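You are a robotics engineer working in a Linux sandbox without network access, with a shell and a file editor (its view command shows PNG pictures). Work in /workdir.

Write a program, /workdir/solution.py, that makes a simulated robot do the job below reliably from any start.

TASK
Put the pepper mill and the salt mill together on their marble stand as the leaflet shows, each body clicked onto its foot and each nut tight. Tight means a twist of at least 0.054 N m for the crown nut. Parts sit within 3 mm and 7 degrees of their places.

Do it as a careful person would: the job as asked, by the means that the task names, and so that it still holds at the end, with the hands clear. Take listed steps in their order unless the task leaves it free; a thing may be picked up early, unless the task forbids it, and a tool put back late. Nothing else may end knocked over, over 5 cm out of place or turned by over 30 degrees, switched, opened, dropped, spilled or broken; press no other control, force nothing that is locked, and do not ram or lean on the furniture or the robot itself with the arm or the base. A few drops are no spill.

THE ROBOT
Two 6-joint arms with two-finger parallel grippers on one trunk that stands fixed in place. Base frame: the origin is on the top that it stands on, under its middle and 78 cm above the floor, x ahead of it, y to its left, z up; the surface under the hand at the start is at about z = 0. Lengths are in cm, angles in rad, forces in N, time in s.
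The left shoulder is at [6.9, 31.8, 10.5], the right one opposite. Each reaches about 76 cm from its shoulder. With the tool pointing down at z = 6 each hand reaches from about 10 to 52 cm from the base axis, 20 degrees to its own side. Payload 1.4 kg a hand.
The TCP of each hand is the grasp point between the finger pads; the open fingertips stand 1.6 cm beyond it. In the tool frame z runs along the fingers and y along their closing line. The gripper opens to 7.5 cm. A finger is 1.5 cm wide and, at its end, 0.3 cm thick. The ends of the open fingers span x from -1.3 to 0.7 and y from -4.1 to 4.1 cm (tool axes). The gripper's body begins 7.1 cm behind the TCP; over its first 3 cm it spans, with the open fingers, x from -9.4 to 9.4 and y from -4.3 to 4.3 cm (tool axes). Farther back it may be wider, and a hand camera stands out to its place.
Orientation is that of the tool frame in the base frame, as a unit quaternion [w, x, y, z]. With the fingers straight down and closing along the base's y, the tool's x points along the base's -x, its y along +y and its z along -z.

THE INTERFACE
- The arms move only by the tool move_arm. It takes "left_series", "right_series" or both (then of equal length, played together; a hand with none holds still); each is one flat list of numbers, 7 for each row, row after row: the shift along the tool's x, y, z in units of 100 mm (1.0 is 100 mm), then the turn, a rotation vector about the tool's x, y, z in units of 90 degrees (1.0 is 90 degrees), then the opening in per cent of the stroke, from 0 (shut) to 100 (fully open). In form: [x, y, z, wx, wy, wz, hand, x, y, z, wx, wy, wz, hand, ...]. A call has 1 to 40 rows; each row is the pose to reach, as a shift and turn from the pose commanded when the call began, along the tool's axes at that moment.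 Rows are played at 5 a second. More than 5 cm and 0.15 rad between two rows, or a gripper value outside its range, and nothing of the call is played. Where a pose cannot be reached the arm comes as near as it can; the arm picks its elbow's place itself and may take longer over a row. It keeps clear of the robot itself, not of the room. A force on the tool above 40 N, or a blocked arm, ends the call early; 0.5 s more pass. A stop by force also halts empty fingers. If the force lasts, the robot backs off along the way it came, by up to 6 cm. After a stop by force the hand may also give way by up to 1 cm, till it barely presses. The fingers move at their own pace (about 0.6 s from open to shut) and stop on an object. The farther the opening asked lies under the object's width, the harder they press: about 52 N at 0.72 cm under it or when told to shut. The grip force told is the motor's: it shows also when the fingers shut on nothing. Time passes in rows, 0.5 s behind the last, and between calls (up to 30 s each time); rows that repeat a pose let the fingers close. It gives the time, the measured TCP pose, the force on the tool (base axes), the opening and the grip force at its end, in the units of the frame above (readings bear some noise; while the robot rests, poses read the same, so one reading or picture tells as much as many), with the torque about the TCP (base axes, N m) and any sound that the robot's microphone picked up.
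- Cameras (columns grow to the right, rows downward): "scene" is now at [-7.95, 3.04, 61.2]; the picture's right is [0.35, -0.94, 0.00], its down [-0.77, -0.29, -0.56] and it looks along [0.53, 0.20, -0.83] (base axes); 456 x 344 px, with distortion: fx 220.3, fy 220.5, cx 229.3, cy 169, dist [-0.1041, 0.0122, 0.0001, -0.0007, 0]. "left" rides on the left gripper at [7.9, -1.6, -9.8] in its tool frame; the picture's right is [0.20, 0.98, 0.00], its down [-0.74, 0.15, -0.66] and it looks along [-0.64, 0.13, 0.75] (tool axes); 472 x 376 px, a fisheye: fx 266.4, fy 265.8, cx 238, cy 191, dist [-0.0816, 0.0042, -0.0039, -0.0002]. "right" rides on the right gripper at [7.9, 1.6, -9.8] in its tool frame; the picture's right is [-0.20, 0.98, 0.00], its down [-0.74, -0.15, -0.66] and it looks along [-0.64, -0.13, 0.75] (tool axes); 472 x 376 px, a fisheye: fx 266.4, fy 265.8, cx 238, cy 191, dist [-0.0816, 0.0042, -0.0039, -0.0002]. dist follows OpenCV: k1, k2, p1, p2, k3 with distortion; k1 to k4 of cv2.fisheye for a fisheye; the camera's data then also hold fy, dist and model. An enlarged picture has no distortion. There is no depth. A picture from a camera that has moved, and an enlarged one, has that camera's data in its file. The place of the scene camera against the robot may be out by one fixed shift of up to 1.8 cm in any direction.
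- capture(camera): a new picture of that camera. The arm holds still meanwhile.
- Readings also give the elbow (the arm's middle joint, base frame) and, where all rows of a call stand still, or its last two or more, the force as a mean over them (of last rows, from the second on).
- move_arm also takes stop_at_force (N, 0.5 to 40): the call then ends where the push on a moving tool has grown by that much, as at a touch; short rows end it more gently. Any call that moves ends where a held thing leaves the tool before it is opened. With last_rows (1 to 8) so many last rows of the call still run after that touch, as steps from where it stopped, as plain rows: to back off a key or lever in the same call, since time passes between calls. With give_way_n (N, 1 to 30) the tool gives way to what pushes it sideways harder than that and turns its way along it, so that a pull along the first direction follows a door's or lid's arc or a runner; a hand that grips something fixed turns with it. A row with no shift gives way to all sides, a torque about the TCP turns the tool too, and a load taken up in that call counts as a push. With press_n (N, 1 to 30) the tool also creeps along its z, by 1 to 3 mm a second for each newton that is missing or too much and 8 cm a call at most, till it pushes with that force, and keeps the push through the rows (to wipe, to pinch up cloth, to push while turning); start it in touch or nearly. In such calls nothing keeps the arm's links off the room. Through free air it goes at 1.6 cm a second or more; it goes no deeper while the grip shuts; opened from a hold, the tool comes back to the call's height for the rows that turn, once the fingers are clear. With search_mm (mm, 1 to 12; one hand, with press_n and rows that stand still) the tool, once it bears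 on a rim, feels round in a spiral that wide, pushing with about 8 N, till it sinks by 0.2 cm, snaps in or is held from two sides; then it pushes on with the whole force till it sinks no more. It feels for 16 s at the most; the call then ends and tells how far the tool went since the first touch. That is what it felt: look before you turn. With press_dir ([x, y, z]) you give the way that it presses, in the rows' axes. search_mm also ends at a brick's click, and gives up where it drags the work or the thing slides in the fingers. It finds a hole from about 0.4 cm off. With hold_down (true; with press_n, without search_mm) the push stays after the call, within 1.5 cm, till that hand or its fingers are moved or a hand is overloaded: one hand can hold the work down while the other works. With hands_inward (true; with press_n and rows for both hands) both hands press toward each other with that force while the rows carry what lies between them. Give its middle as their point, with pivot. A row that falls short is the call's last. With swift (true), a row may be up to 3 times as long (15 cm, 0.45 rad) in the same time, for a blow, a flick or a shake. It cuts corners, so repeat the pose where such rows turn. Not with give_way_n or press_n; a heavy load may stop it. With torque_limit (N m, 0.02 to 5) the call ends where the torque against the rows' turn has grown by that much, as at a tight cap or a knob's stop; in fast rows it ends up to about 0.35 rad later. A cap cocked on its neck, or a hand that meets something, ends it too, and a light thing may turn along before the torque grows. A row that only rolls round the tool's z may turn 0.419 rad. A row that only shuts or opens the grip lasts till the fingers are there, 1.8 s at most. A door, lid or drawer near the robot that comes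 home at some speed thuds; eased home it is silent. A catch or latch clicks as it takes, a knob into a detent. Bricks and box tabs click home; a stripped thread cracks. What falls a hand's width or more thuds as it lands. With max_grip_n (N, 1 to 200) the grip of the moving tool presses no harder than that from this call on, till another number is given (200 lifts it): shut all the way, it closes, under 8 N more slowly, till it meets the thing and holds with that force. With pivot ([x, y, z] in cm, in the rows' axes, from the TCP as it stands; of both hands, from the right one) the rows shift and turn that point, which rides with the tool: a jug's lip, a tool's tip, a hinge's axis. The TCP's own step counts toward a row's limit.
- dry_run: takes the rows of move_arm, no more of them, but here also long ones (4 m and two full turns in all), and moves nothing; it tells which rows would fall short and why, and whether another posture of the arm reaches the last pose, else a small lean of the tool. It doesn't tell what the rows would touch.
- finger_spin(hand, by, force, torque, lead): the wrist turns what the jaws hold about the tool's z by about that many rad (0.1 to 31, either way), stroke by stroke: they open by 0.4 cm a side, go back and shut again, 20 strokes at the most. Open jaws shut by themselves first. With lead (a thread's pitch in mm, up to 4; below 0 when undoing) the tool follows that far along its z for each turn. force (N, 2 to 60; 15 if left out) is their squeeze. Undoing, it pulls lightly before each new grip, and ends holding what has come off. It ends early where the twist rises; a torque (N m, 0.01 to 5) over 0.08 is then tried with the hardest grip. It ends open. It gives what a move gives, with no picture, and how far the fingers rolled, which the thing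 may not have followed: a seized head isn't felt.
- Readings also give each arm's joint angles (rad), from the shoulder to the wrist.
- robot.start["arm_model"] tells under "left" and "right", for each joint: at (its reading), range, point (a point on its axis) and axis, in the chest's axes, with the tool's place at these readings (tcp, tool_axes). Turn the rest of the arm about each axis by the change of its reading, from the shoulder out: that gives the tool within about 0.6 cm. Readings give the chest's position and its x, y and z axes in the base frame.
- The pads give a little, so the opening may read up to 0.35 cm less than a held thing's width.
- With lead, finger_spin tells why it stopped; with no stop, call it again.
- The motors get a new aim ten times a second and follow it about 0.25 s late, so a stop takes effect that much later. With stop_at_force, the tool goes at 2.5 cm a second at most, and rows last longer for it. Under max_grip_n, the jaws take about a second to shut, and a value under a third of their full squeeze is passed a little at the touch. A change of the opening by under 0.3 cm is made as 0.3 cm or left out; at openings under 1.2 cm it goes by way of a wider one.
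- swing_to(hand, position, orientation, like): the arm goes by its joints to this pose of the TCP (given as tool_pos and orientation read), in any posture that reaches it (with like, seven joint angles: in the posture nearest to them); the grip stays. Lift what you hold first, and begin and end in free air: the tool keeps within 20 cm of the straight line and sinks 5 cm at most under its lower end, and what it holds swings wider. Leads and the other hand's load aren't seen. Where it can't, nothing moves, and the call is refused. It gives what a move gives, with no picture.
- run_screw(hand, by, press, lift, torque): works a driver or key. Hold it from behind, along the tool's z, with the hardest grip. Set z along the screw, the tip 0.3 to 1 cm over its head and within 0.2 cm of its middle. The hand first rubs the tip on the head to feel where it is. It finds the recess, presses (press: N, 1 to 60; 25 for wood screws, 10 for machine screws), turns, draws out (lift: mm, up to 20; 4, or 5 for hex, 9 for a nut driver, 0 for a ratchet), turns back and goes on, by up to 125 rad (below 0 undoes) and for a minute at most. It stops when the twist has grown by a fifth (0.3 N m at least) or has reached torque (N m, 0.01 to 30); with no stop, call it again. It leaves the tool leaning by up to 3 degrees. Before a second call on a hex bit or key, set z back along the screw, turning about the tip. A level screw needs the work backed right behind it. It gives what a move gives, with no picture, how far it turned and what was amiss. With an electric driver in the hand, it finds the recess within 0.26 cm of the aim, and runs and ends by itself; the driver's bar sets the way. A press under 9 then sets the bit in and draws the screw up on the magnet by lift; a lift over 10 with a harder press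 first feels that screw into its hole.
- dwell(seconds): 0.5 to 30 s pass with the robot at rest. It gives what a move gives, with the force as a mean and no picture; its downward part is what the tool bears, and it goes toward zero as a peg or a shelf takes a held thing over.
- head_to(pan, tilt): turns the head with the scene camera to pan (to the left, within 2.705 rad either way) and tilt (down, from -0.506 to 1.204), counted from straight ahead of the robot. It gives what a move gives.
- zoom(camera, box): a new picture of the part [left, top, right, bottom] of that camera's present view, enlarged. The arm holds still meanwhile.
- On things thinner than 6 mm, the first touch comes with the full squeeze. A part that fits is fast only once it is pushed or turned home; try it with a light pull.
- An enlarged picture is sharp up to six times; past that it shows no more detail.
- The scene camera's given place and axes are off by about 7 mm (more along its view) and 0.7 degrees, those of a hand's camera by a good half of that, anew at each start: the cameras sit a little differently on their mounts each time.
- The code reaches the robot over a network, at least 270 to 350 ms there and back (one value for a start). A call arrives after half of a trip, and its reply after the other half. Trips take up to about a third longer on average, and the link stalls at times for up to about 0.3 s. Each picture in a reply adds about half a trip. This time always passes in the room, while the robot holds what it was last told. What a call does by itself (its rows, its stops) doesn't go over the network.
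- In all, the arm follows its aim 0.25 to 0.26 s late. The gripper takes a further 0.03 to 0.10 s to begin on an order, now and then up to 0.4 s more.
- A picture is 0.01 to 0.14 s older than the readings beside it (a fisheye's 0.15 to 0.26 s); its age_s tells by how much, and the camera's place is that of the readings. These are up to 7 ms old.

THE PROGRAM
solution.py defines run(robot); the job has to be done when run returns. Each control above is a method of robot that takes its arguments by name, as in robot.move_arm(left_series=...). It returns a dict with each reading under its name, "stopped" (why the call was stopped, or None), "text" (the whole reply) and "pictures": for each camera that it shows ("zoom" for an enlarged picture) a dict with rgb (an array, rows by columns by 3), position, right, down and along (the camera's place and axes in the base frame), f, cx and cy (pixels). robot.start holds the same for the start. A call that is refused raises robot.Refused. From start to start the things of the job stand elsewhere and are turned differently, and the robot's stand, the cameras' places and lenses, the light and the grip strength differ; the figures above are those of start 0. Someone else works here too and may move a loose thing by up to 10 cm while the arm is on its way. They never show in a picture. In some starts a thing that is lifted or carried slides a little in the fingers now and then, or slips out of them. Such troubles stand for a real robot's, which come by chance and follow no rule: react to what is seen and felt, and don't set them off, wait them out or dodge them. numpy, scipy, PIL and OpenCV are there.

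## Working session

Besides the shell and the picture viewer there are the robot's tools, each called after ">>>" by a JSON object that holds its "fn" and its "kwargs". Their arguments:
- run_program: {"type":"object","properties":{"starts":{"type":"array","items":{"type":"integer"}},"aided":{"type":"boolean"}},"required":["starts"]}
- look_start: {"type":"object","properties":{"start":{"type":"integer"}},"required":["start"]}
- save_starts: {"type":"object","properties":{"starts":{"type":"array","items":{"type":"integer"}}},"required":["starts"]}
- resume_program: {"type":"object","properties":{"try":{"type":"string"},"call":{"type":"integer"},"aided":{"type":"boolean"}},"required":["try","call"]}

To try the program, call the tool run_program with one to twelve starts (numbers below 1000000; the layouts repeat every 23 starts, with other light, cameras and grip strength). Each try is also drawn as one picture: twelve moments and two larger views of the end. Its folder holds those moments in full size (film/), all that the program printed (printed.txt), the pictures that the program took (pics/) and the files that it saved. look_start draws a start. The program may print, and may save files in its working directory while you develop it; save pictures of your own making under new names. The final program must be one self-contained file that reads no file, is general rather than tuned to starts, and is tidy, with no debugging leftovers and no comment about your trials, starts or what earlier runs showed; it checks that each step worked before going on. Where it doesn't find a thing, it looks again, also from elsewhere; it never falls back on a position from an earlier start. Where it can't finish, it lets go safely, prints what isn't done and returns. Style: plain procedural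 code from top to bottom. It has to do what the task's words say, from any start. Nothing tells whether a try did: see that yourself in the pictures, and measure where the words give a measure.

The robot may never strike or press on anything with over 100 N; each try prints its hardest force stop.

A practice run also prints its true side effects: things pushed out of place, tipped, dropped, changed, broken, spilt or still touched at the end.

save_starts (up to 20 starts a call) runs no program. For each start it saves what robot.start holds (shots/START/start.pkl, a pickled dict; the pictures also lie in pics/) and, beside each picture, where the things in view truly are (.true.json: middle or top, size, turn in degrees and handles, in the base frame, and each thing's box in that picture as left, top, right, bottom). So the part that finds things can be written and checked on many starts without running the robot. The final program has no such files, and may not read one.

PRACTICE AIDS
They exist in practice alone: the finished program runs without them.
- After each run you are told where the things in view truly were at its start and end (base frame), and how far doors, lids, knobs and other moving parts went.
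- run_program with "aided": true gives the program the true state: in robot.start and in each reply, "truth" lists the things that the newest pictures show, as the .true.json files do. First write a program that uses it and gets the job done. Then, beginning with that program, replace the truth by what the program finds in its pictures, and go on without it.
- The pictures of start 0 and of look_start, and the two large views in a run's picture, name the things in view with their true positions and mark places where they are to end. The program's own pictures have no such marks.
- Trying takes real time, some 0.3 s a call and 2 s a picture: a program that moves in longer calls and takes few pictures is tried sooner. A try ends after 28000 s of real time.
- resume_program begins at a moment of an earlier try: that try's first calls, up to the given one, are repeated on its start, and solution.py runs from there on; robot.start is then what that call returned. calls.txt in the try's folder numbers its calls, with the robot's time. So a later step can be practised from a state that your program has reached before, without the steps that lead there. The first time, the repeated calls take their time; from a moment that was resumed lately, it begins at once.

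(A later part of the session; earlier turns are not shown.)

```bash
cd /workdir; cat src/1_base.py src/2_arm.py
```

```text
"""Assemble the pepper mill and the salt mill on their marble stand with the left arm.

The arm is calibrated against the stand, every part is found by matching its outline in
the hand camera's pictures, and each one is steered onto its mill by sight.
Lengths are in cm, angles in rad.
"""
from types import SimpleNamespace

import cv2
import numpy as np
from scipy.spatial import ConvexHull
from scipy.spatial.transform import Rotation

UP = np.array([0.0, 0.0, 1.0])
DEG = np.pi / 180

# Sections of the turned parts as (radius, height), anticlockwise.
PROFILE = {
    'foot': [(.65, 0), (2.49, 0), (2.49, 1.3), (1.99, 1.3), (1.99, 1.77), (1.88, 1.9), (1.75, 1.9),
             (1.68, 1.8), (1.68, .4), (.65, .4)],
    'shaft': [(0, 1.2), (1.11, 1.2), (1.13, 1.48), (.7, 2.71), (.3, 2.71), (.3, 12.72),
              (.28, 12.72), (.28, 13.89), (.18, 14), (0, 14)],
    'ring': [(1.2, 0), (1.5, 0), (1.6, .09), (1.6, 2.51), (1.5, 2.6), (1.3, 2.6), (1.2, 2.49)],
    'spring': [(.49, 0), (.56, 0), (.59, .07), (.59, 2.73), (.56, 2.8), (.49, 2.8), (.46, 2.73), (.46, .07)],
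    'body': [(2.05, 0), (2.51, 0), (2.51, 1), (2.47, 1.14), (2.5, 1.6), (2.46, 2.52), (2.19, 4), (2.08, 5.22),
             (2.22, 6.28), (2.43, 7.43), (2.38, 7.9), (2.29, 8.2), (1.79, 8.2), (1.65, 1)],
    'head': [(.35, 0), (1.5, 0), (1.57, .48), (2.06, .59), (2.44, 1.08), (2.54, 1.67), (2.42, 2.27),
             (2.05, 2.83), (1.31, 3.22), (.35, 3.3)],
    'nut': [(0, 0), (.84, 0), (.84, 1.02), (.74, 1.33), (.39, 1.53), (0, 1.6)],
    'cone': [(0, 1.2), (1.11, 1.2), (1.13, 1.48), (.7, 2.71), (0, 2.71)],
    'holder': [(.6, 0), (1.5, 0), (1.5, 1.15), (1.42, 1.25), (.6, 1.25)],
    'rim': [(2.66, 0), (2.88, 0), (2.88, .4), (2.66, .4)],
}
PROFILE = {kind: np.array(points, float) for kind, points in PROFILE.items()}

# The stand's frame lies in the middle of its top, with the labels at -x and pepper at +y.
STAND_HALF = (4.59, 9.0)
STAND_THICK = 2.0
SEAT_Y = {'pepper': 4.8, 'salt': -4.8}
LABEL_X, LABEL_HALF = -3.77, (0.64, 2.66)
BLOCK_THICK = 3.6

# Sections of a finger in the tool frame: z, x from, x to, inner face, outer face.
FINGER = np.array([(1.6, .68, -.03, 0, .3), (.6, .78, -.81, -.05, .39), (-.6, .81, -1.84, -.02, .57),
                   (-2, .9, -3.14, .07, .92), (-4, 1.05, -4.9, .18, 1.64), (-6, 1.11, -7.65, .2, 2.45)])
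FULL_OPENING = 7.5
TIP = np.array([0.33, 0, 1.6])

MILLS = ('pepper', 'salt')
WOODEN = ('body', 'foot', 'head')

S = SimpleNamespace()


class Trouble(Exception):
    """A step could not be done."""


# ---------------------------------------------------------------- geometry

def unit(v):
    return v / (np.linalg.norm(v, axis=-1, keepdims=True) + 1e-12)


def rot(vector):
    return cv2.Rodrigues(np.asarray(vector, float))[0]


def rotvec(R):
    return Rotation.from_matrix(R).as_rotvec()


def squared_up(R):
    U, _, V = np.linalg.svd(R)
    return U @ V


def swing(a, b):
    """The smallest rotation that takes direction a to direction b."""
    axis = np.cross(a, b)
    return rot(unit(axis) * np.arctan2(np.linalg.norm(axis), a @ b))


def tool_axes(heading, tilt):
    """Fingers down, their tips leaning by tilt toward heading; the camera is behind them."""
    return rot(UP * heading) @ rot([0, -tilt, 0]) @ np.diag([-1.0, 1.0, -1.0])


def thing(kind, pos, R=None, **more):
    return SimpleNamespace(kind=kind, pos=np.array(pos, float), R=np.eye(3) if R is None else R, **more)


def copy(item, **changes):
    return SimpleNamespace(**{**vars(item), **changes})


def name(part):
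    return f'the {part.mill} {part.kind}'


def height(kind):
    return PROFILE[kind][:, 1].max()


def radius(kind):
    return PROFILE[kind][:, 0].max()


def on_axis(part, h):
    return part.pos + h * part.R[:, 2]


def lean(part):
    return np.arccos(np.clip(part.R[2, 2], -1, 1))


def lying(part):
    return lean(part) > 60 * DEG


def core(part):
    """The middle of a part; of a shaft, the middle of its cone."""
    return on_axis(part, 2 if part.kind == 'shaft' else height(part.kind) / 2)


def turned_about(part, pivot, turn):
    return copy(part, pos=pivot + rot(turn) @ (part.pos - pivot), R=rot(turn) @ part.R)


def yaw_of(item):
    return np.arctan2(item.R[1, 0], item.R[0, 0])


def flat_distance(a, b):
    return np.linalg.norm((np.asarray(a) - b)[..., :2], axis=-1)


def seat(mill):
    return S.stand.pos + SEAT_Y[mill] * S.stand.R[:, 1]


def board_z():
    return S.stand.pos[2] - STAND_THICK


def finger_corners(width, side, grown=0.0):
    """Corners of one finger's sections in the tool frame."""
    return np.array([[(x, side * (width / 2 + y), z + grown)
                      for x, y in ((x0 + grown, y0 - grown), (x0 + grown, y1 + grown),
                                   (x1 - grown, y1 + grown), (x1 - grown, y0 - grown))]
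                     for z, x0, x1, y0, y1 in FINGER])


def box(xs, ys, zs):
    return np.array([(x, y, z) for x in xs for y in ys for z in zs], float)


def hand_pieces(width):
    """Corners of the hand's convex pieces in the tool frame: fingers, palm, wrist, camera stalk, camera."""
    pieces = []
    for side in (1, -1):
        corners = finger_corners(width, side, 0.04)
        pieces += [corners[:3].reshape(-1, 3), corners[2:].reshape(-1, 3)]
    stalk = np.vstack([box([-1.5], (-1.9, -.6), (-13, -14.2)), box([8], (-2.1, -.9), (-10.3, -11.5))])
    return pieces + [box((-9.5, 1.1), (-4.6, 4.6), (-6.3, -10.5)), box((-7.5, -1.3), (-3.1, 3.1), (-10.5, -19)),
                     stalk, box((7.2, 10.2), (-3, 0), (-8.6, -12.2))]


def half_spaces(corners):
    return np.unique(ConvexHull(corners).equations.round(4), axis=0)


# ---------------------------------------------------------------- the arm

JOINTS = [0, 1, 3, 4, 5, 6]
# A joint stays put until its aim is this far away; the elbow also droops a little.
FRICTION = np.array([.0075, .015, .0195, .017, .014, .017])
DROOP = np.array([0, 0, .003, 0, 0, 0])
STIFFNESS = np.array([80, 80, 80, 10, 10, 10])
# Spread of the arm's unknown errors: joint zeros, sag per N m, tool shift and turn, base tilt.
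ERROR_SPREAD = np.array([.008, .007, .009, .035, .035, .05, .0008, .0012, .0012, .004,
                         .05, .05, .05, .008, .008, .008, .002, .004])
LINK_WEIGHT = np.array([14.4, 9.6, 4.6, 3.9, 6.9])


def learn_arm(start):
    model = start['arm_model']['left']
    chest_axes = np.array(start['chest axes'], float).T
    chest = np.array(start['chest position'], float)
    S.arm = SimpleNamespace(
        points=np.array(model['point'])[JOINTS] @ chest_axes.T + chest,
        axes=unit(np.array(model['axis'])[JOINTS] @ chest_axes.T),
        at=np.array(model['at'])[JOINTS], limits=np.array(model['range'])[JOINTS],
        tcp=chest_axes @ model['tcp'] + chest, R=squared_up(chest_axes @ np.array(model['tool_axes']).T))
    S.errors = np.zeros(len(ERROR_SPREAD))
    S.drift = np.zeros(3)
    S.opening = FULL_OPENING
    take_reading(start)
    S.aim = S.q.copy()


def chain(q):
    """Tool place, tool axes, joint points and joint axes of an arm without errors."""
    R, shift, points, axes = np.eye(3), np.zeros(3), [], []
    for point, axis, turn in zip(S.arm.points, S.arm.axes, q - S.arm.at):
        points.append(R @ point + shift)
        axes.append(R @ axis)
        R = R @ rot(axis * turn)
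        shift = points[-1] - R @ point
    return R @ S.arm.tcp + shift, R @ S.arm.R, np.array(points), np.array(axes)


def jacobian(q, point=None):
    P, _, points, axes = chain(q)
    return np.vstack([np.cross(axes, (P if point is None else point) - points).T, axes.T])


def tool_pose(q=None, errors=None):
    """Where the tool truly is at these joint readings. The drift is the error last seen near by."""
    q = S.q if q is None else q
    errors = S.errors if errors is None else errors
    _, R, points, axes = chain(q)
    middles = np.vstack([(points[1:4] + points[2:5]) / 2, points[5], points[5] + 4 * R[:, 2]])
    bent = q + errors[:6]
    for j in range(1, 5):
        arm = LINK_WEIGHT[j - 1:] @ (middles[j - 1:] - points[j]) / 100
        bent[j] += errors[5 + j] * (axes[j, 1] * arm[0] - axes[j, 0] * arm[1])
    P, R = chain(bent)[:2]
    level, base = rot([errors[16], errors[17], 0]), S.arm.points[0]
    return level @ (P + R @ errors[10:13] - base) + base + S.drift, level @ R @ rot(errors[13:16])


def joints_for(P, R, near, pose_of=tool_pose):
    """Joint readings that put the tool at this pose, or None if there are none near by."""
    q = near.copy()
    for _ in range(25):
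        p, r = pose_of(q)[:2]
        miss = np.r_[P - p, rotvec(R @ r.T)]
        if np.abs(miss * [1, 1, 1, 10, 10, 10]).max() < 0.003:
            return q
        step = np.linalg.lstsq(jacobian(q), miss, rcond=1e-5)[0]
        q = q + step * min(1, 0.5 / np.abs(step).max())
    return None


def joint_room(q):
    """How far a posture is from the joints' limits and from bringing the hand camera against the upper arm."""
    if q is None:
        return -1.0
    P, R, points, _ = chain(q)
    camera, upper = P + R @ [8.7, -1.5, -10.4] - points[1], points[2] - points[1]
    gap = np.linalg.norm(camera - np.clip(camera @ upper / (upper @ upper), 0, 1) * upper)
    return min((q - S.arm.limits[:, 0]).min(), (S.arm.limits[:, 1] - q).min(), (gap - 6.6) / 25)


def posture_for(P, R):
    """Joint readings for a pose, from the ordinary elbow-up posture."""
    out = P - 15 * R[:, 2] - S.arm.points[0]
    return joints_for(P, R, np.array([np.arctan2(out[1], out[0]) * S.arm.axes[0, 2], -0.1, 1.8, 1.0, 1.57, 0]))


def take_reading(reply):
    """Keep a reply; the finer position reading sharpens the rounded joint angles."""
    q = np.array(reply['left_joint angles'])[JOINTS]
    J = jacobian(q)[:3]
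    miss = np.array(reply['left_tool_pos']) - chain(q)[0]
    S.q = q + J.T @ np.linalg.solve(J @ J.T + 100 * np.eye(3), miss)
    S.width, S.squeeze = reply['left_gripper_width'], reply['left_grip_force']
    S.force, S.torque = reply['left_wrist_force'], reply['left_wrist_torque']
    if S.held and ('snap' in reply['text'] or 'click' in reply['text']):
        S.held.clicked = True


def reset_aim():
    """Tell the arm to stay where it is, so that its aim is known again."""
    P, R = chain(S.q)[:2]
    x, y, z, w = Rotation.from_matrix(R).as_quat()
    S.aim = S.q.copy()
    take_reading(S.robot.swing_to(hand='left', position=P.tolist(), orientation=[w, x, y, z]))


def play(aims, openings=None, **options):
    """Send joint aims as rows. Returns what the robot told meanwhile."""
    steps, rows, (P0, R0) = [], [], chain(S.aim)[:2]
    for last, aim, opening in zip([S.aim] + aims, aims, openings or [S.opening] * len(aims)):
        motion = jacobian(aim) @ (aim - last)
        count = int(max(np.linalg.norm(motion[:3]) / 4.7, np.linalg.norm(motion[3:]) / 0.142)) + 1
        steps += [(between, opening) for between in np.linspace(last, aim, count + 1)[1:]]
    for aim, opening in steps[:40]:
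        P, R = chain(aim)[:2]
        rows += [*(R0.T @ (P - P0) / 10), *(rotvec(R0.T @ R) / (90 * DEG)), 100 * opening / FULL_OPENING]
    reply = S.robot.move_arm(left_series=[float(v) for v in rows], **options)
    S.aim, S.opening, told = aim.copy(), opening, reply['text']
    take_reading(reply)
    fell_short = 'out of reach' in told
    if reply['stopped'] or fell_short:
        reset_aim()
    if S.held and not gripped(S.held):
        lost, S.held = S.held, None
        carried(lost)
        raise Trouble(f'{name(lost)} has slipped out of the fingers')
    if reply['stopped'] and (S.held or 'left the tool' not in told):
        raise Trouble(f"the arm was stopped: {reply['stopped']}")
    if fell_short and np.linalg.norm(chain(S.q)[0] - P) > 2:
        raise Trouble('a pose is out of reach')
    if steps[40:] and not reply['stopped']:
        told += play(*map(list, zip(*steps[40:])), **options)
    return told


def aims_along(postures):
    """Aims that lead each joint by its friction, so that it follows these postures."""
    lead = np.clip((S.aim - S.q + DROOP) / FRICTION, -1, 1)
    aims, last = [], S.q
    for q in postures:
        lead = np.clip(lead + (q - last) / 0.001, -1, 1)
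        aims.append(np.clip(q + lead * FRICTION - DROOP, S.arm.limits[:, 0] + 1e-3, S.arm.limits[:, 1] - 1e-3))
        last = q
    return aims


def eased(shift, turn, step, turn_step=0.115):
    """Shares of a way, one for each row, that start and end gently."""
    count = int(np.ceil(1.5 * max(np.linalg.norm(shift) / step, np.linalg.norm(turn) / turn_step))) + 1
    u = np.arange(1, count + 1) / count
    return u * u * (3 - 2 * u)


def postures_along(q, poses, step, about=np.zeros(3), turn_step=0.115):
    """Postures from q through the poses, such that the point `about` (tool frame) moves in straight lines."""
    (P0, R0), postures = tool_pose(q), []
    for P1, R1 in poses:
        a, b, turn = P0 + R0 @ about, P1 + R1 @ about, rotvec(R1 @ R0.T)
        for u in eased(P1 - P0, turn, step, turn_step):
            R = rot(turn * u) @ R0
            q = joints_for(a + u * (b - a) - R @ about, R, q)
            if joint_room(q) < -0.03:
                raise Trouble('a pose is out of reach')
            postures.append(q)
        P0, R0 = P1, R1
    return postures


def postures_between(a, b):
    """Postures on the way that the joints take most simply, which curves round the arm's base."""
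    motion = jacobian((a + b) / 2) @ (b - a)
    return [a + u * (b - a) for u in eased(motion[:3], motion[3:], 3.5, 0.14)]


def reachable_posture(P, R):
    q = posture_for(P, R)
    if joint_room(q) < -0.03:
        raise Trouble('a pose is out of reach')
    return q


def move(*poses, step=3.0):
    play(aims_along(postures_along(S.q, poses, step)))


def glide(P, R):
    """Go from one pose high over the table to another."""
    play(aims_along(postures_between(S.q, reachable_posture(P, R))))


def set_jaws(opening, **options):
    """Open or shut the jaws with the joints resting in the middle of their friction."""
    rest = S.q - DROOP
    play([rest] * 3, [S.opening, opening, opening], **options)
    for _ in range(3):
        if abs(S.width - opening) < 0.3 or (S.width > opening and S.squeeze > 2):
            break
        play([rest] * 2)
```

```bash
cd /workdir; cat src/3_sight.py
```

```text
# ---------------------------------------------------------------- pictures

def camera_of(picture):
    image = np.sqrt(picture['rgb'].astype(np.float32) / 255 + 0.02)
    return SimpleNamespace(
        pos=np.array(picture['position'], float),
        R=squared_up(np.c_[picture['right'], picture['down'], picture['along']]),
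        focal=np.array([picture['f'], picture.get('fy', picture['f'])]),
        centre=np.array([picture['cx'], picture['cy']]), size=np.array(image.shape[1::-1]),
        model=picture.get('model'), dist=picture.get('dist'),
        rgb=picture['rgb'], image=cv2.GaussianBlur(image, (0, 0), 0.7), fields={}, blinds=[])


def project(cam, X):
    v = (X - cam.pos) @ cam.R
    xy = v[..., :2] / np.maximum(v[..., 2:], 1e-3)
    if cam.model:
        r = np.linalg.norm(xy, axis=-1, keepdims=True) + 1e-9
        bent = np.arctan(r) if cam.model == 'fisheye' else r
        xy = xy * bent / r * (1 + cam.dist[0] * bent ** 2 + cam.dist[1] * bent ** 4)
    return xy * cam.focal + cam.centre


def in_frame(cam, pixels, border=3):
    return ((pixels > border) & (pixels < cam.size - 1 - border)).all(-1)


def ray_axes(cam, point):
    """The camera's axes, turned to look straight at a point."""
    return swing(cam.R[:, 2], unit(point - cam.pos)) @ cam.R


def hand_camera_pose(q=None, errors=None):
    P, R = tool_pose(q, errors)
    return P + R @ S.mount.pos, R @ S.mount.R


def blinds_for(camera):
    """Half-spaces, in a camera's frame, of the convex pieces of the arm that hide things from it."""
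    lens, (P, R) = S.lens[camera], tool_pose()
    pieces = [piece @ R.T + P for piece in hand_pieces(S.width)]
    if camera == 'left':
        pieces = pieces[:5]
    else:
        joints, cube = chain(S.q)[2][1:], box(*[(-3.2, 3.2)] * 3)
        pieces += [np.vstack([a + cube, b + cube]) for a, b in zip(joints, joints[1:])]
    return [half_spaces((piece - lens.pos) @ lens.R) for piece in pieces]


def look(points, margin, camera='left'):
    """An enlarged picture that shows these points with a margin (cm) round them."""
    lens = S.lens[camera]
    if camera == 'left':
        lens.pos, lens.R = hand_camera_pose()
    points = np.atleast_2d(points)
    pixels = project(lens, points)
    border = margin * lens.focal[0] / np.linalg.norm(points - lens.pos, axis=1)[:, None]
    low, high = (pixels - border).min(0), (pixels + border).max(0)
    shape = lens.size if camera == 'scene' else np.full(2, lens.size[1])
    half = shape / 2 * np.clip(((high - low) / shape).max(), 1 / 6.5, 0.99)
    middle = np.clip((low + high) / 2, half, lens.size - half)
    reply = S.robot.zoom(camera=camera, box=[int(v) for v in np.r_[middle - half, middle + half]])
    cam = camera_of(reply['pictures']['zoom'])
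    cam.pos, cam.R, cam.blinds = lens.pos.copy(), lens.R.copy(), blinds_for(camera)
    return cam


def hues(cam):
    """The picture without its brightness, which takes out shadows and the marble's veins."""
    logs = np.log(cam.image)
    return copy(cam, image=0.8 * (logs - logs.mean(2, keepdims=True)), fields={})


def sample(image, pixels):
    pixels = pixels.astype(np.float32)
    return cv2.remap(image, pixels[..., 0], pixels[..., 1], cv2.INTER_LINEAR, borderMode=cv2.BORDER_REPLICATE)


# ---------------------------------------------------------------- outlines

def line(a, b, step):
    """Points along a straight edge, each with its direction and how far it may be smoothed."""
    a, b = np.array(a, float), np.array(b, float)
    count = int(np.ceil(np.linalg.norm(b - a) / step))
    u = (np.arange(count)[:, None] + 0.5) / count
    return np.c_[a + u * (b - a), np.tile(unit(b - a), (count, 1)), np.full(count, 0.26)]


def arc(r, z, angle):
    """Edge points on a level circle round the axis."""
    c, s = np.cos(angle), np.sin(angle)
    return np.c_[r * c, r * s, z + 0 * c, -s, c, 0 * c, 0 * c]


def turned_outline(profile, eye, step):
    """Silhouette and sharp rims of a turned part, in its own frame."""
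    far, bearing = np.hypot(eye[0], eye[1]), np.arctan2(eye[1], eye[0])
    sides = np.roll(profile, -1, 0) - profile
    normals = unit(np.c_[sides[:, 1], -sides[:, 0]])
    edges = []
    for i, (r, z) in enumerate(profile):
        count = int(2 * np.pi * r / step)
        angle = (np.arange(count) + 0.5) * 2 * np.pi / max(count, 1)
        before, after = (n[0] * (far * np.cos(angle) - r) + n[1] * (eye[2] - z) > 0 for n in normals[[i - 1, i]])
        sharp = normals[i - 1] @ normals[i] < 0.6
        edges.append(arc(r, z, angle[(before ^ after) | (before & after & sharp)] + bearing))
        if normals[i, 0] > 0.01:
            grazing = (r - normals[i, 1] * (eye[2] - z) / normals[i, 0]) / far
            if abs(grazing) < 1:
                r1, z1 = profile[i] + sides[i]
                for a in bearing + np.arccos(grazing) * np.array([1, -1]):
                    c, s = np.cos(a), np.sin(a)
                    edges.append(line((r * c, r * s, z), (r1 * c, r1 * s, z1), step))
    return np.vstack(edges)


def spring_outline(eye, step, coils, held):
    """A spring's edges. With coils, also their run over its near side and, marked -1, their absence below it.

    The upper end of a held spring is left out, for it is easily mistaken for a coil.
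    """
    edges = turned_outline(PROFILE['spring'], eye, 0.08 if coils else step)
    if not coils:
        return edges[edges[:, 2] < (2.5 if held else 3)]
    angle = np.arctan2(eye[1], eye[0]) + np.linspace(-1.15, 1.15, 7)
    runs = [arc(radius('spring'), z, angle) for z in np.linspace(0.05, height('spring') - 0.05, 24)]
    gaps = [arc(radius('spring'), z, angle) - np.eye(7)[6] for z in np.linspace(-0.1, -0.3, 6)]
    return np.vstack([edges] + runs + gaps)


def stand_outline(eye, step):
    (hx, hy), (lx, ly), edges = STAND_HALF, LABEL_HALF, []
    for side, y in zip((1, -1), SEAT_Y.values()):
        z = -STAND_THICK * (side * eye[0] > hx)
        edges.append(line((side * hx, -hy, z), (side * hx, hy, z), step))
        z = -STAND_THICK * (side * eye[1] > hy)
        edges.append(line((-hx, side * hy, z), (hx, side * hy, z), step))
        for k in (1, -1):
            edges.append(line((LABEL_X + k * lx, y - ly + .5, 0), (LABEL_X + k * lx, y + ly - .5, 0), step))
            edges.append(line((LABEL_X - .2, y + k * ly, 0), (LABEL_X + .2, y + k * ly, 0), step))
        angle = np.arange(0, 2 * np.pi, step / radius('rim'))
        near = np.cos(angle) * eye[0] + np.sin(angle) * (eye[1] - y) > 0
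        for r, raised in ((PROFILE['rim'][0, 0], near), (radius('rim'), ~near)):
            edges.append(arc(r, height('rim') * raised, angle) + y * np.eye(7)[1])
    return np.vstack(edges)


def fingers_outline(width, eye, step):
    edges = []
    for side in (1, -1):
        corners = finger_corners(width, side)
        for level, (a, b) in enumerate(zip(corners[:-2], corners[1:-1])):
            normals = np.cross(np.roll(a, -1, 0) - a, b - a)
            normals *= np.sign(((a - a.mean(0)) * normals).sum(1))[:, None]
            facing = ((eye - a) * normals).sum(1) > 0
            edges += [line(a[k], b[k], step) for k in range(4) if facing[k] != facing[k - 1]]
            edges += [line(a[k], a[(k + 1) % 4], step / 2) for k in range(4) if facing[k] and level == 0]
    return np.vstack(edges)


def hidden_by_turned(part, X, eye):
    """Which points a turned part hides from the eye."""
    start, way = (X - part.pos) @ part.R, unit(eye - X) @ part.R
    a = PROFILE[part.kind] - [0.015, 0]
    side = np.roll(a, -1, 0) - a
    rise = np.where(np.abs(side[:, 1]) < 1e-3, 1e-3, side[:, 1])
    slope = side[:, 0] / rise
    r0, dr = a[:, 0] + slope * (start[:, 2:] - a[:, 1]), slope * way[:, 2:]
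    A = (way[:, :2] ** 2).sum(1, keepdims=True) - dr ** 2
    B = (way[:, :2] * start[:, :2]).sum(1, keepdims=True) - r0 * dr
    disc = B ** 2 - A * ((start[:, :2] ** 2).sum(1, keepdims=True) - r0 ** 2)
    hidden = np.zeros(len(X), bool)
    for sign in (1, -1):
        t = (-B + sign * np.sqrt(np.maximum(disc, 0))) / (A + 1e-12)
        u = (start[:, 2:] + t * way[:, 2:] - a[:, 1]) / rise
        hidden |= ((disc > 0) & (t > 0.08) & (u >= 0) & (u <= 1)).any(1)
    return hidden


def hidden_by_hand(cam, X):
    V, hidden = (X - cam.pos) @ cam.R, np.zeros(len(X), bool)
    for planes in cam.blinds:
        away = V @ planes[:, :3].T
        t = -planes[:, 3] / (away + 1e-12)
        hidden |= np.where(away < 0, t, 0).max(1).clip(0) < np.where(away >= 0, t, 1).min(1).clip(None, 1)
    return hidden


def outline(cam, item, others=(), spacing=4.0, clipped=True, coils=False):
    """Rows of (point, direction, smoothing length) for the edges of a thing that the camera sees."""
    eye = (cam.pos - item.pos) @ item.R
    step = spacing * np.linalg.norm(eye) / cam.focal[0]
    if item.kind == 'stand':
        edges = stand_outline(eye, step)
    elif item.kind == 'fingers':
        edges = fingers_outline(item.width, eye, step)
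    elif item.kind == 'spring':
        edges = spring_outline(eye, step, coils, getattr(item, 'held', False))
    else:
        edges = turned_outline(PROFILE[item.kind], eye, step)
    edges = np.c_[edges[:, :3] @ item.R.T + item.pos, edges[:, 3:6] @ item.R.T, edges[:, 6]]
    if clipped:
        edges = edges[in_frame(cam, project(cam, edges[:, :3]))]
        if item.kind != 'fingers':
            edges = edges[~hidden_by_hand(cam, edges[:, :3])]
    sight = unit(on_axis(item, 1) - cam.pos)
    for other in [item] + [o for o in others if o is not item]:
        if other.kind in PROFILE and (item.kind == 'stand' or np.linalg.norm(
                np.cross(on_axis(other, height(other.kind) / 2) - cam.pos, sight)) < 5 + height(other.kind) + (
                height(item.kind) if item.kind in PROFILE else 0)):
            edges = edges[~hidden_by_turned(other, edges[:, :3], cam.pos)]
    return edges


def in_picture(cam, edges):
    """Pixels of edge points and the unit normals of the edges there."""
    pixels = project(cam, edges[:, :3])
    along = unit(project(cam, edges[:, :3] + 0.01 * edges[:, 3:6]) - pixels)
    return pixels, np.c_[-along[:, 1], along[:, 0]]


# ---------------------------------------------------------------- matching

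def edge_field(cam, blur):
    """Direction of the edges at this scale as a doubled angle, fading out where they are faint."""
    blur = 1.4 ** np.round(np.log(max(blur, 1.0)) / np.log(1.4))
    if blur not in cam.fields:
        soft = cv2.GaussianBlur(cam.image, (0, 0), blur) * (blur * 2.5 / 8)
        gx, gy = cv2.Sobel(soft, -1, 1, 0), cv2.Sobel(soft, -1, 0, 1)
        xx, xy, yy = (gx * gx).sum(2), (gx * gy).sum(2), (gy * gy).sum(2)
        cam.fields[blur] = (np.dstack([xx - yy, 2 * xy]) / (xx + yy + 0.05 ** 2)[..., None]).astype(np.float32)
    return cam.fields[blur]


def match(cam, edges, shifts, grain):
    """How well the edges agree with the picture for each shift; grain is the shifts' spacing."""
    if len(edges) < 8:
        return np.zeros(len(shifts))
    edges = edges[np.linspace(0, len(edges) - 1, min(len(edges), 160)).astype(int)]
    nx, ny = in_picture(cam, edges)[1].T
    field = edge_field(cam, 0.4 * grain * cam.focal[0] / np.linalg.norm(edges[:, :3].mean(0) - cam.pos))
    pixels = project(cam, edges[None, :, :3] + shifts[:, None])
    found = sample(field, pixels)
    agree = np.maximum(found[..., 0] * (nx * nx - ny * ny) + found[..., 1] * 2 * nx * ny, 0) ** 2
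    return (agree * in_frame(cam, pixels) * np.where(edges[:, 6] < 0, -1, 1)).mean(1)


def grid(reach, grain, depth=0.0, layer=1.0):
    """Points of a level grid, or of several such layers."""
    u, w = (np.arange(-round(span / step), round(span / step) + 1) * step
            for span, step in ((reach, grain), (depth, layer)))
    return np.stack(np.meshgrid(u, u, w), -1).reshape(-1, 3)


def best_shift(cams, items, others, reach, axes, depth=0.0):
    """The shift at which the items' outlines match best, and how well they do.

    It is sought within `reach` along the first two axes and within `depth` along the third.
    """
    others = items + [o for o in others if not any(o is item for item in items)]
    outlines = [np.vstack([outline(cam, item, others, 2.5, coils=True) for item in items]) for cam in cams]
    weights = np.array([min(len(edges), 60) for edges in outlines]) + 1e-6
    shift, grain, layer = np.zeros(3), max(reach / 12, 0.05), max(depth / 6, 0.1)
    for steps in (grid(reach, grain, depth, layer), grid(1.4 * grain, grain / 3, min(depth, 2 * layer), layer / 3)):
        shifts = shift + steps
        scores = weights @ [match(cam, edges, shifts @ axes.T, grain) for cam, edges in zip(cams, outlines)]
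        scores *= 1 - 0.1 * ((shifts / [reach, reach, depth + 1e-6]) ** 2).sum(1)
        shift, grain = shifts[scores.argmax()], grain / 3
    return axes @ shift, scores.max() / weights.sum()


def snap(cams, item, others, reach, axes=np.eye(3), depth=0.0):
    shift, score = best_shift(cams, [item], others, reach, axes, depth)
    item.pos = item.pos + shift
    return score


def nearest_edges(cam, edges, width):
    """For each edge point: the offset along its normal to a strong edge near by, and its strength."""
    pixels, normals = in_picture(cam, edges)
    span = np.maximum(3, edges[:, 6] * cam.focal[0] / np.linalg.norm(edges[:, :3] - cam.pos, axis=1))
    along = normals[:, ::-1] * [1, -1] * span[:, None]
    steps = np.arange(-width - 1, width + 1.01, 0.5)
    across = pixels[:, None] + steps[:, None] * normals[:, None]
    strip = sum(sample(cam.image, across + k * along[:, None]) for k in np.arange(-3, 4) / 7) / 7
    slope = np.linalg.norm(strip[:, 2:] - strip[:, :-2], axis=2)
    left, middle, right = slope[:, :-2], slope[:, 1:-1], slope[:, 2:]
    merit = ((middle > left) & (middle >= right)) * np.minimum(middle, 0.1) * np.exp(-1.4 * (steps[2:-2] / width) ** 2)
    best = np.arange(len(edges)), merit.argmax(1)
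    curve = np.minimum(left[best] - 2 * middle[best] + right[best], -1e-6)
    offset = steps[2:-2][best[1]] + np.clip(0.25 * (left[best] - right[best]) / curve, -0.5, 0.5)
    return normals, offset, np.clip(middle[best] / 0.03, 0, 1) * (merit[best] > 0)


def slack(movers, about, shift=0.0, turn=0.0, axes=np.eye(3)):
    """How far things or cameras may be, together, from their supposed pose: along and about the axes."""
    basis = np.zeros((6, 6))
    basis[:3, :3], basis[3:, 3:] = axes * shift, axes * turn
    return movers, np.array(about), basis


def refine(cams, items, slacks, others=(), widths=(0.25, 0.15, 0.1, 0.05, 0.03)):
    """Move what has slack until the outlines of the items lie on picture edges, sought within the widths.

    Each item gets `support`, the share of its outline that is confirmed. Returns the first slack's covariance.
    """
    others = list(items) + [o for o in others if not any(o is item for item in items)]
    spent = np.zeros(6 * len(slacks))
    for reach in widths:
        found = [np.zeros((0, len(spent) + 4))]
        for cam in cams:
            width = np.clip(reach * cam.focal[0] / np.linalg.norm(items[0].pos - cam.pos), 2.5, 14)
            for number, item in enumerate(items):
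                edges = outline(cam, item, others, 4.0 if cam is cams[0] else 2.0)
                if not len(edges):
                    continue
                normals, offset, strength = nearest_edges(cam, edges, width)
                X = edges[:, :3]
                pull = np.stack([((project(cam, X + 1e-3 * e) - project(cam, X)) * normals).sum(1) / 1e-3
                                 for e in np.eye(3)], 1)
                found.append(np.column_stack(
                    [sum((mover is item) - (mover is cam) for mover in movers)
                     * np.c_[pull, np.cross(X - about, pull)] @ basis for movers, about, basis in slacks]
                    + [offset, strength, np.tile([max(0.8, 0.35 * width), number], (len(X), 1))]))
        found, change = np.vstack(found), np.zeros(len(spent))
        J, (offset, strength, scale, owner) = found[:, :-4], found[:, -4:].T
        for _ in range(8):
            weight = strength / (1 + ((offset - J @ change) / scale) ** 2) ** 2 / (3 * scale) ** 2
            information = J.T @ (J * weight[:, None]) + np.eye(len(spent))
            change = np.linalg.solve(information, J.T @ (weight * offset) - spent)
        spent += change
        for (movers, about, basis), amounts in zip(slacks, change.reshape(-1, 6)):
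            shift, turn = (basis @ amounts)[:3], rot((basis @ amounts)[3:])
            for mover in movers:
                mover.pos, mover.R = about + turn @ (mover.pos - about) + shift, turn @ mover.R
    confirmed = strength * (np.abs(offset - J @ change) < 1.8 * scale)
    for number, item in enumerate(items):
        item.support = confirmed[owner == number].sum() / max((owner == number).sum(), 20)
    basis = slacks[0][2]
    return basis @ np.linalg.inv(information)[:6, :6] @ basis.T
```

```bash
cd /workdir; cat src/4_survey.py src/5_parts.py
```

```text
# ---------------------------------------------------------------- calibration

WIDE = (0.8, 0.65, 0.5, 0.4, 0.27, 0.2, 0.13)


def bearing(point):
    out = point - S.arm.points[0]
    return np.arctan2(out[1], out[0])


def lookout(heading, distance=17, z=25, tilt=27 * DEG):
    """A pose above everything on the table, looking outward from the arm's base."""
    base = S.arm.points[0]
    return (np.array([base[0] + distance * np.cos(heading), base[1] + distance * np.sin(heading), z]),
            tool_axes(heading, tilt))


def rise_from_start():
    """Go straight up, then draw the hand in and to the left, out of the scene camera's view."""
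    reset_aim()
    P, R = tool_pose()
    heading = bearing(P)
    move((P + UP * max(0, 14.5 - P[2]), R), (np.r_[P[:2], 25], tool_axes(heading, 30 * DEG)), lookout(heading))
    glide(*lookout(60 * DEG))


def calibrate_mount():
    """Find where the hand camera sits, from the outline of the open fingers."""
    for _ in range(3):
        P, R = tool_pose()
        cam = look(P + np.array([(0, -4.2, 1), (0, 4.2, 1), (-2, 0, -3)]) @ R.T, 1.5)
        fingers = thing('fingers', P, R, width=S.width)
        for reach, depth in ((1.4, 1.6), (0.3, 0.6)):
            snap([cam], fingers, (), reach, ray_axes(cam, P), depth)
        refine([cam], [fingers], [slack([fingers], P, 0.5)])
        S.mount.pos = S.mount.pos - R.T @ (fingers.pos - P)
        if fingers.support > 0.62:
            return
        glide(*lookout(bearing(P) - 25 * DEG))
    raise Trouble('the fingers were not seen clearly')


def stand_pattern(grain):
    """The stand from above with some board round it, as logarithms of red/green and green/blue."""
    x, y = np.meshgrid(*[np.arange(-half - 1.4, half + 1.41, grain / 4) for half in STAND_HALF], indexing='ij')
    pattern = np.tile(np.float32([.15, .65]), x.shape + (1,))
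    pattern[(np.abs(x) < STAND_HALF[0]) & (np.abs(y) < STAND_HALF[1])] = .05, .1
    for mill, colour in (('pepper', (.55, .35)), ('salt', (-.9, -.15))):
        aside = np.abs(y - SEAT_Y[mill])
        label = (np.abs(x - LABEL_X) < LABEL_HALF[0]) & (aside < LABEL_HALF[1])
        pattern[label | (np.abs(np.hypot(x, aside) - 2.77) < 0.2)] = colour
    return cv2.resize(pattern, None, fx=0.25, fy=0.25, interpolation=cv2.INTER_AREA)


def stand_guesses(cam, middle, grain=0.4):
    """For each turn of the stand, the place where its colours match best; the likeliest first."""
    colours = np.log(cam.rgb.astype(np.float32) + 15)
    colours, pattern = colours[..., :2] - colours[..., 1:], stand_pattern(grain)
    u = np.arange(-52, 52, grain)
    plane, guesses = np.stack(np.meshgrid(u, u, [0], indexing='ij'), -1)[:, :, 0], []
    for yaw in np.arange(0, 360, 6) * DEG:
        places = middle + plane @ rot(UP * yaw).T
        pixels = project(cam, places)
        above = sample(colours, pixels) * in_frame(cam, pixels)[..., None]
        scores = cv2.matchTemplate(above, pattern, cv2.TM_CCOEFF_NORMED)
        corner = np.unravel_index(scores.argmax(), scores.shape)
        guesses.append((scores.max(), thing('stand', places[tuple(corner + np.array(pattern.shape[:2]) // 2)],
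                                            rot(UP * yaw))))
    return sorted(guesses, key=lambda guess: -guess[0])


def fit_stand(cam, guess, reach):
    """The stand as a picture shows it, with the covariance of its pose; None if it is not seen clearly."""
    plain = hues(cam)
    for turn in sorted(box(*[(0, -5, 5)] * 3), key=np.linalg.norm)[:11]:
        stand = thing('stand', guess.pos, rot(turn * DEG) @ guess.R)
        loose = [slack([stand], stand.pos, 2.0, 0.1)]
        snap([plain], stand, things(), reach, ray_axes(cam, stand.pos), 0.6 * reach)
        refine([plain], [stand], loose, things(), WIDE)
        stand.spread = refine([cam], [stand], loose, things(), (0.13, 0.1, 0.05))
        if stand.support > 0.85:
            return stand
    return None


def find_stand(z):
    """Search the scene camera's view for the stand, whose top is at z."""
    lens = S.lens['scene']
    ahead = lens.pos + lens.R[:, 2] * (z - lens.pos[2]) / lens.R[2, 2]
    for heading in (None, 100 * DEG, -20 * DEG):
        if heading:
            glide(*lookout(heading))
        for _, stand in stand_guesses(look(ahead, 42, 'scene'), ahead)[:2]:
            close = look(stand.pos, 10.5, 'scene')
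            plain = hues(close)
            snap([plain], stand, things(), 1.5)
            for cam, widths in ((plain, WIDE), (close, WIDE[-2:])):
                refine([cam], [stand], [slack([stand], stand.pos, 1.0, [.01, .01, .1])], things(), widths)
            if stand.support > 0.65:
                pos = close.pos + (stand.pos - close.pos) * (z - close.pos[2]) / (stand.pos - close.pos)[2]
                return thing('stand', pos, rot(UP * yaw_of(stand)))
    raise Trouble('the marble stand was not found')


def sight_stand(q, cam, reach):
    """Measure the hand camera's pose against the stand and refit the arm's errors. Tells whether that worked."""
    cam.pos, cam.R = hand_camera_pose(q)
    stand = fit_stand(cam, S.stand, reach)
    if stand:
        whiten = np.linalg.inv(np.linalg.cholesky(stand.spread + np.diag([.07] * 3 + [.004] * 3) ** 2))
        S.sights.append((q, (stand.pos - cam.pos) @ cam.R, cam.R.T @ stand.R, whiten))
        fit_errors()
    return bool(stand)


def fit_errors():
    def misses(x):
        errors, pos, R = x[:-4] * ERROR_SPREAD, x[-4:-1], rot(UP * x[-1])
        out = [x[:-4], [(pos[2] - BLOCK_THICK - STAND_THICK) / 0.5]]
        for q, seen_pos, seen_R, whiten in S.sights:
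            eye, axes = hand_camera_pose(q, errors)
            out.append(whiten @ np.r_[eye + axes @ seen_pos - pos, rotvec(axes @ seen_R @ R.T)])
        return np.concatenate(out)

    x = np.r_[S.errors / ERROR_SPREAD, S.stand.pos, yaw_of(S.stand)]
    miss = misses(x)
    J = np.array([(misses(x + 1e-3 * e) - miss) / 1e-3 for e in np.eye(len(x))]).T
    for step in range(8):
        weight = 1 / np.sqrt(1 + (miss / 2) ** 2 * (step > 1))
        x = x - np.linalg.solve(J.T @ (J * weight[:, None]), J.T @ (weight * miss))
        miss = misses(x)
    S.errors, S.stand.pos, S.stand.R = x[:-4] * ERROR_SPREAD, x[-4:-1], rot(UP * x[-1])


def calibrate_arm():
    """Look at the stand from several postures, the low ones last."""
    S.sights, unclear = [], []
    for turn, side, back, z, tilt in ((0, 0, 13, 25, 27), (40, 0, 6, 22, 30), (0, 8, 9, 23, 38), (-40, 0, 6, 22, 30),
                                      (0, -7, 9, 22, 20), (25, 0, 7, 14, 8), (-20, 0, 6, 14, 38), (0, 0, 3, 22, 22)):
        heading = bearing(S.stand.pos) + turn * DEG
        P = S.stand.pos + rot(UP * heading) @ [-back, side, 0]
        move((np.r_[P[:2], z], tool_axes(heading, tilt * DEG)))
        reach = 4.0 if len(S.sights) < 1 else 2.5 if len(S.sights) < 3 else 1.5
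        cam = look(S.stand.pos + box((-4.6, 4.6), (-9, 9), [0]) @ S.stand.R.T, 0.5 + reach)
        if not sight_stand(S.q, cam, reach):
            unclear.append((S.q, cam))
    for q, cam in unclear:
        sight_stand(q, cam, 1.0)
    if len(S.sights) < 5:
        raise Trouble('the stand was not seen well enough to calibrate the arm')


def calibrate_scene():
    """Correct the scene camera's pose by the stand, which is now known."""
    for turn, least in ((60, 0.86), (75, 0.75), (45, 0.65)):
        glide(*lookout(bearing(S.stand.pos) + turn * DEG, 32))
        cam, seen = look(S.stand.pos, 13, 'scene'), copy(S.stand)
        plain = hues(cam)
        snap([plain], seen, (), 4.0, ray_axes(cam, seen.pos), 2.5)
        refine([plain], [seen], [slack([seen], seen.pos, 1.5, [0, 0, .06])], (), WIDE)
        refine([cam], [seen], [slack([seen], seen.pos, 1.0, 0.014)], (), WIDE[3:])
        if seen.support > least:
            turn = S.stand.R @ seen.R.T
            S.lens['scene'].pos, S.lens['scene'].R = S.stand.pos + turn @ (cam.pos - seen.pos), turn @ cam.R
            return
    raise Trouble('the scene camera does not see the stand clearly')


def get_ready(robot):
    S.robot, S.parts, S.holders, S.held, S.area = robot, {}, {}, None, None
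    learn_arm(robot.start)
    S.lens = {camera: camera_of(robot.start['pictures'][camera]) for camera in ('left', 'scene')}
    P, R = chain(S.q)[:2]
    S.mount = thing('mount', (S.lens['left'].pos - P) @ R, R.T @ S.lens['left'].R)
    rise_from_start()
    calibrate_mount()
    S.stand = find_stand(BLOCK_THICK + STAND_THICK)
    glide(*lookout(30 * DEG))
    calibrate_arm()
    calibrate_scene()


# ---------------------------------------------------------------- finding the parts

def colours_at(cam, X, others):
    """Logarithms of red/green, green/blue and blue at those of the points that the camera sees."""
    X = X[in_frame(cam, project(cam, X)) & ~hidden_by_hand(cam, X)]
    for other in others:
        X = X[~hidden_by_turned(other, X, cam.pos)]
    if not len(X):
        return np.zeros((0, 3))
    r, g, b = np.log(sample(cam.rgb, project(cam, X)[None])[0] + 8.0).T
    return np.c_[r - g, g - b, b]


def circle(part, r, h, count=24):
    angle = np.arange(count) * 2 * np.pi / count
    return on_axis(part, h) + r * np.c_[np.cos(angle), np.sin(angle)] @ part.R[:, :2].T


def is_board(colours):
    return (np.abs(colours[:, :2] - S.board_colour) < [0.14, 0.22]).all(1)


def appearance(cams, part, others):
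    """How much of the ground round a part is board, and the part's colour against that ground."""
    ground, colours = [], []
    r, h = {'shaft': (0.6, 2.2), 'ring': (1.45, 1.9)}.get(part.kind, (0.7 * radius(part.kind), 0.6 * height(part.kind)))
    below = thing('place', np.r_[core(part)[:2], board_z()])
    for cam in cams:
        around = colours_at(cam, circle(below, footprint(part.kind) + 0.6, 0), others + [part])
        on_board = is_board(around)
        own = colours_at(cam, circle(part, r, h), others)
        ground += list(on_board)
        if len(own) > 8 and on_board.sum() > 2:
            colours.append(np.median(own, axis=0) - np.median(around[on_board], axis=0))
    return (np.mean(ground), np.median(colours, axis=0)) if colours else (0.0, np.zeros(3))


def mills_for(kind, colour):
    """The mills that a part of this colour may belong to."""
    wood = ['salt'] if colour[0] < -0.4 else ['pepper'] if colour[0] > 0.17 and colour[1] > 0.05 else []
    if kind in WOODEN:
        return wood
    if wood or colour[1] > (0.08 if kind == 'ring' else -0.08):
        return []
    if kind in ('ring', 'shaft'):
        return ['salt' if colour[2] > 0.2 else 'pepper']
    return list(MILLS)


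def footprint(kind):
    return radius('holder' if kind == 'shaft' else kind)


def in_holder(part):
    return part.kind == 'shaft' and not lying(part)


def holder_under(shaft):
    return thing('holder', np.r_[on_axis(shaft, 1.2)[:2], board_z()])


def seen_score(cams, part, others, shifts, grain):
    """Match of a part's outline in all pictures that show it, for each shift."""
    total, views = np.zeros(len(shifts)), 0.6
    centres, pieces = core(part) + shifts, [part, holder_under(part)] if in_holder(part) else [part]
    for cam in cams:
        seen = in_frame(cam, project(cam, centres), 8) & ~hidden_by_hand(cam, centres)
        for other in others:
            seen &= ~hidden_by_turned(other, centres, cam.pos)
        if seen.any():
            edges = np.vstack([outline(cam, piece, pieces, 3, False) for piece in pieces])
            edges = edges[(edges[:, :3] - part.pos) @ part.R[:, 2] < 5] if part.kind == 'shaft' else edges
            total = total + seen * match(cam, edges, shifts, grain)
            views = views + seen
    return total / views


def has_room(pos, kind, others):
    on_stand = np.abs((pos - S.stand.pos) @ S.stand.R)[..., :2] < np.add(STAND_HALF, footprint(kind) - 0.6)
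    free = ~on_stand.all(-1)
    for other in others:
        free = free & (flat_distance(pos, other.pos) > footprint(kind) + footprint(other.kind) - 0.6)
    return free


def beyond_area(X):
    """How far points lie outside the area on which the parts were laid out."""
    return (X[..., :2] @ S.area[:, :2].T + S.area[:, 2]).max(-1)


def in_the_open(X):
    return (beyond_area(X) < 2) & (np.abs((X - S.stand.pos) @ S.stand.R)[..., :2] > np.add(STAND_HALF, 2)).any(-1)


def on_its_side(kind, place, yaw):
    """A part lying on the board with its top end toward yaw; its own y axis is level."""
    part = thing(kind, np.zeros(3), rot(UP * yaw) @ rot([0, (94 if kind == 'shaft' else 90) * DEG, 0]))
    return copy(part, pos=place + radius(kind) * UP - core(part))


def candidates(cams, tiles, kind, others, fallen=False):
    """Things on the board that look like this kind of part, upright or else fallen; the likeliest first."""
    grain = 0.2 if radius(kind) < 1.2 else 0.3
    shifts, found = grid(3, grain), []
    for tile in tiles:
        guesses, free = [thing(kind, tile)], has_room(tile + shifts, kind, others)
        if fallen:
            guesses = [on_its_side(kind, tile, yaw) for yaw in np.arange(0, 360, 15) * DEG]
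            free &= in_the_open(tile + shifts)
        if not free.any():
            continue
        scores = free * np.array([seen_score(cams, guess, [], shifts, grain) for guess in guesses])
        for _ in range(3):
            which, best = np.unravel_index(scores.argmax(), scores.shape)
            found.append(copy(guesses[which], pos=guesses[which].pos + shifts[best], score=scores.max()))
            scores[:, flat_distance(shifts, shifts[best]) < 1.5] = 0
    parts = []
    for part in sorted(found, key=lambda p: -p.score):
        if part.score < 0.12 or len(parts) > 9:
            break
        if fallen and any(flat_distance(core(part), core(other)) < 1.5 for other in parts):
            continue
        ground, part.colour = appearance(cams, part, others)
        if ground > 0.45 and mills_for(kind, part.colour):
            shifts = grid(0.6, 0.1)
            scores = seen_score(cams, part, others, shifts, 0.15)
            part.pos, part.score = part.pos + shifts[scores.argmax()], scores.max() * min(1, ground / 0.7)
            parts.append(copy(part, fitted=False, clicked=False, fitting=None))
    return sorted(parts, key=lambda p: -p.score)


def find_lean(cams, shaft, others, reach):
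    """Turn a shaft about its lower end to where its rod is seen."""
    leans, pivot = grid(reach, reach / 14) @ shaft.R.T, on_axis(shaft, 1.0)
    scores = np.zeros(len(leans))
    for cam in cams:
        edges = outline(cam, shaft, others, 2)
        for h in np.arange(4, 14, 1.5):
            piece = edges[np.abs((edges[:, :3] - shaft.pos) @ shaft.R[:, 2] - h) < 0.75]
            scores += match(cam, piece, leans * (h - 1), max(0.08, reach / 14 * h))
    best = leans[(scores * (1 - 0.1 * (leans ** 2).sum(1) / reach ** 2)).argmax()]
    shaft.R = swing(shaft.R[:, 2], unit(shaft.R[:, 2] + best)) @ shaft.R
    shaft.pos = pivot - shaft.R[:, 2]


def study(part):
    """Look closely at a part from two sides, to tell how it leans or which way it lies."""
    cams, others, middle = [], things(part), core(part)
    for turn in np.array([-30, 30]) * np.sign(bearing(middle) - bearing(tool_pose()[0])) * DEG:
        heading = bearing(middle) + turn
        glide(*raised(middle + rot(UP * heading) @ [-9, 0, 0], tool_axes(heading, 23 * DEG), 23))
        cams.append(look([part.pos, on_axis(part, height(part.kind))], 3.5))
    if lying(part) and part.kind != 'shaft':
        best = max((turned_about(part, middle, UP * turn) for turn in np.arange(0, 360, 10) * DEG),
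                   key=lambda guess: sum(best_shift([cam], [guess], others, 1.8, cam.R)[1] for cam in cams))
        part.pos, part.R = best.pos, best.R
    holder = [S.holders[part.mill]] if in_holder(part) else []
    mark = thing('cone', part.pos, part.R) if part.kind == 'shaft' else part
    for cam in cams:
        cam.pos = cam.pos - best_shift([cam], holder + [mark], others, 1.8, cam.R)[0]
    if part.kind == 'shaft':
        find_lean(cams, part, others, 0.28)
    refine(cams, [part] + holder, [slack([part], on_axis(part, 1), 0.05, [.05, .05, 0], part.R),
                                   *[slack([cam], part.pos, 0.2) for cam in cams]], others, WIDE[3:])


def things(but=None):
    """Everything that stands on the board or the stand."""
    return [t for t in [*S.parts.values(), *S.holders.values()] if t is not but and t is not S.held]


def follow_stand():
    """If the stand is no longer where it was, find it again."""
    travel(*lookout(bearing(S.stand.pos) + 60 * DEG, 32))
    cam, stand = look(S.stand.pos, 10.5, 'scene'), copy(S.stand)
    refine([cam], [stand], [slack([stand], stand.pos, 0.1)], things())
    if stand.support < 0.4:
        S.stand = find_stand(S.stand.pos[2])
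        for part in S.parts.values():
            if part.fitted:
                suppose_at(part, LEVEL[part.kind])


def board_tiles(cams):
    """The middles of those 6 cm squares within reach that show some of the board."""
    before = S.stand.pos + box((-6, -7, -8), range(-8, 9), [-STAND_THICK]) @ S.stand.R.T
    S.board_colour = np.median(np.vstack([colours_at(cam, before, things()) for cam in cams]), axis=0)[:2]
    tiles = []
    for tile in np.r_[S.stand.pos[:2], board_z()] + grid(42, 6):
        colours = np.vstack([colours_at(cam, tile + grid(4, 1), ()) for cam in cams])
        if 12 < flat_distance(tile, S.arm.points[0]) < 54 and is_board(colours).sum() > 0.12 * len(colours):
            tiles.append(tile)
    return tiles


def survey(attempt):
    """Look over the whole board, from other places at each attempt, and find the parts that are still loose."""
    cams = []
    for turn in np.arange(-48, 61, 18) + (0, 9, -5, 4, -9, 6)[attempt]:
        (glide if cams else travel)(*lookout(bearing(S.stand.pos) + turn * DEG, 16, 22.5, 21 * DEG))
        if S.opening < FULL_OPENING:
            set_jaws(FULL_OPENING)
        eye, axes = hand_camera_pose()
        cams.append(look(eye + axes @ [0, -4, 30], 15))
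    S.parts, holders = {key: part for key, part in S.parts.items() if part.fitted}, S.holders
    S.holders = {mill: holders[mill] for mill in holders if (mill, 'shaft') in S.parts}
    tiles = board_tiles(cams)
    for kind in ('body', 'foot', 'head', 'ring', 'shaft', 'spring', 'nut'):
        if all((mill, kind) in S.parts for mill in MILLS):
            continue
        for part in candidates(cams, tiles, kind, things()):
            mills = [mill for mill in mills_for(kind, part.colour) if (mill, kind) not in S.parts]
            if mills and has_room(part.pos, kind, things()):
                S.parts[mills[0], kind] = copy(part, mill=mills[0])
                if kind == 'shaft':
                    S.holders[mills[0]] = holder_under(part)
    S.holders = {**holders, **S.holders}
    if S.area is None:
        S.area = half_spaces(np.array([t.pos[:2] for t in things()] + [S.stand.pos[:2] + k for k in np.eye(2)]))
    for shaft in [part for part in S.parts.values() if part.kind == 'shaft' and not part.fitted]:
        study(shaft)
    return cams, tiles


def find_fallen(mill, kind, cams, tiles):
    """Unless a part is clearly seen upright, seek it lying on its side."""
    best, support = S.parts.pop((mill, kind), None), 0.6
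    if best:
        upright = copy(best)
        study(upright)
        support = max(support, upright.support)
    fallen = candidates(cams, tiles, kind, things(), fallen=True) if support < 0.8 else []
    for part in [copy(part, mill=mill) for part in fallen if mill in mills_for(kind, part.colour)][:4]:
        if support < 0.8:
            study(part)
            if part.support > support:
                best, support = part, part.support
    if best:
        S.parts[mill, kind] = best
```

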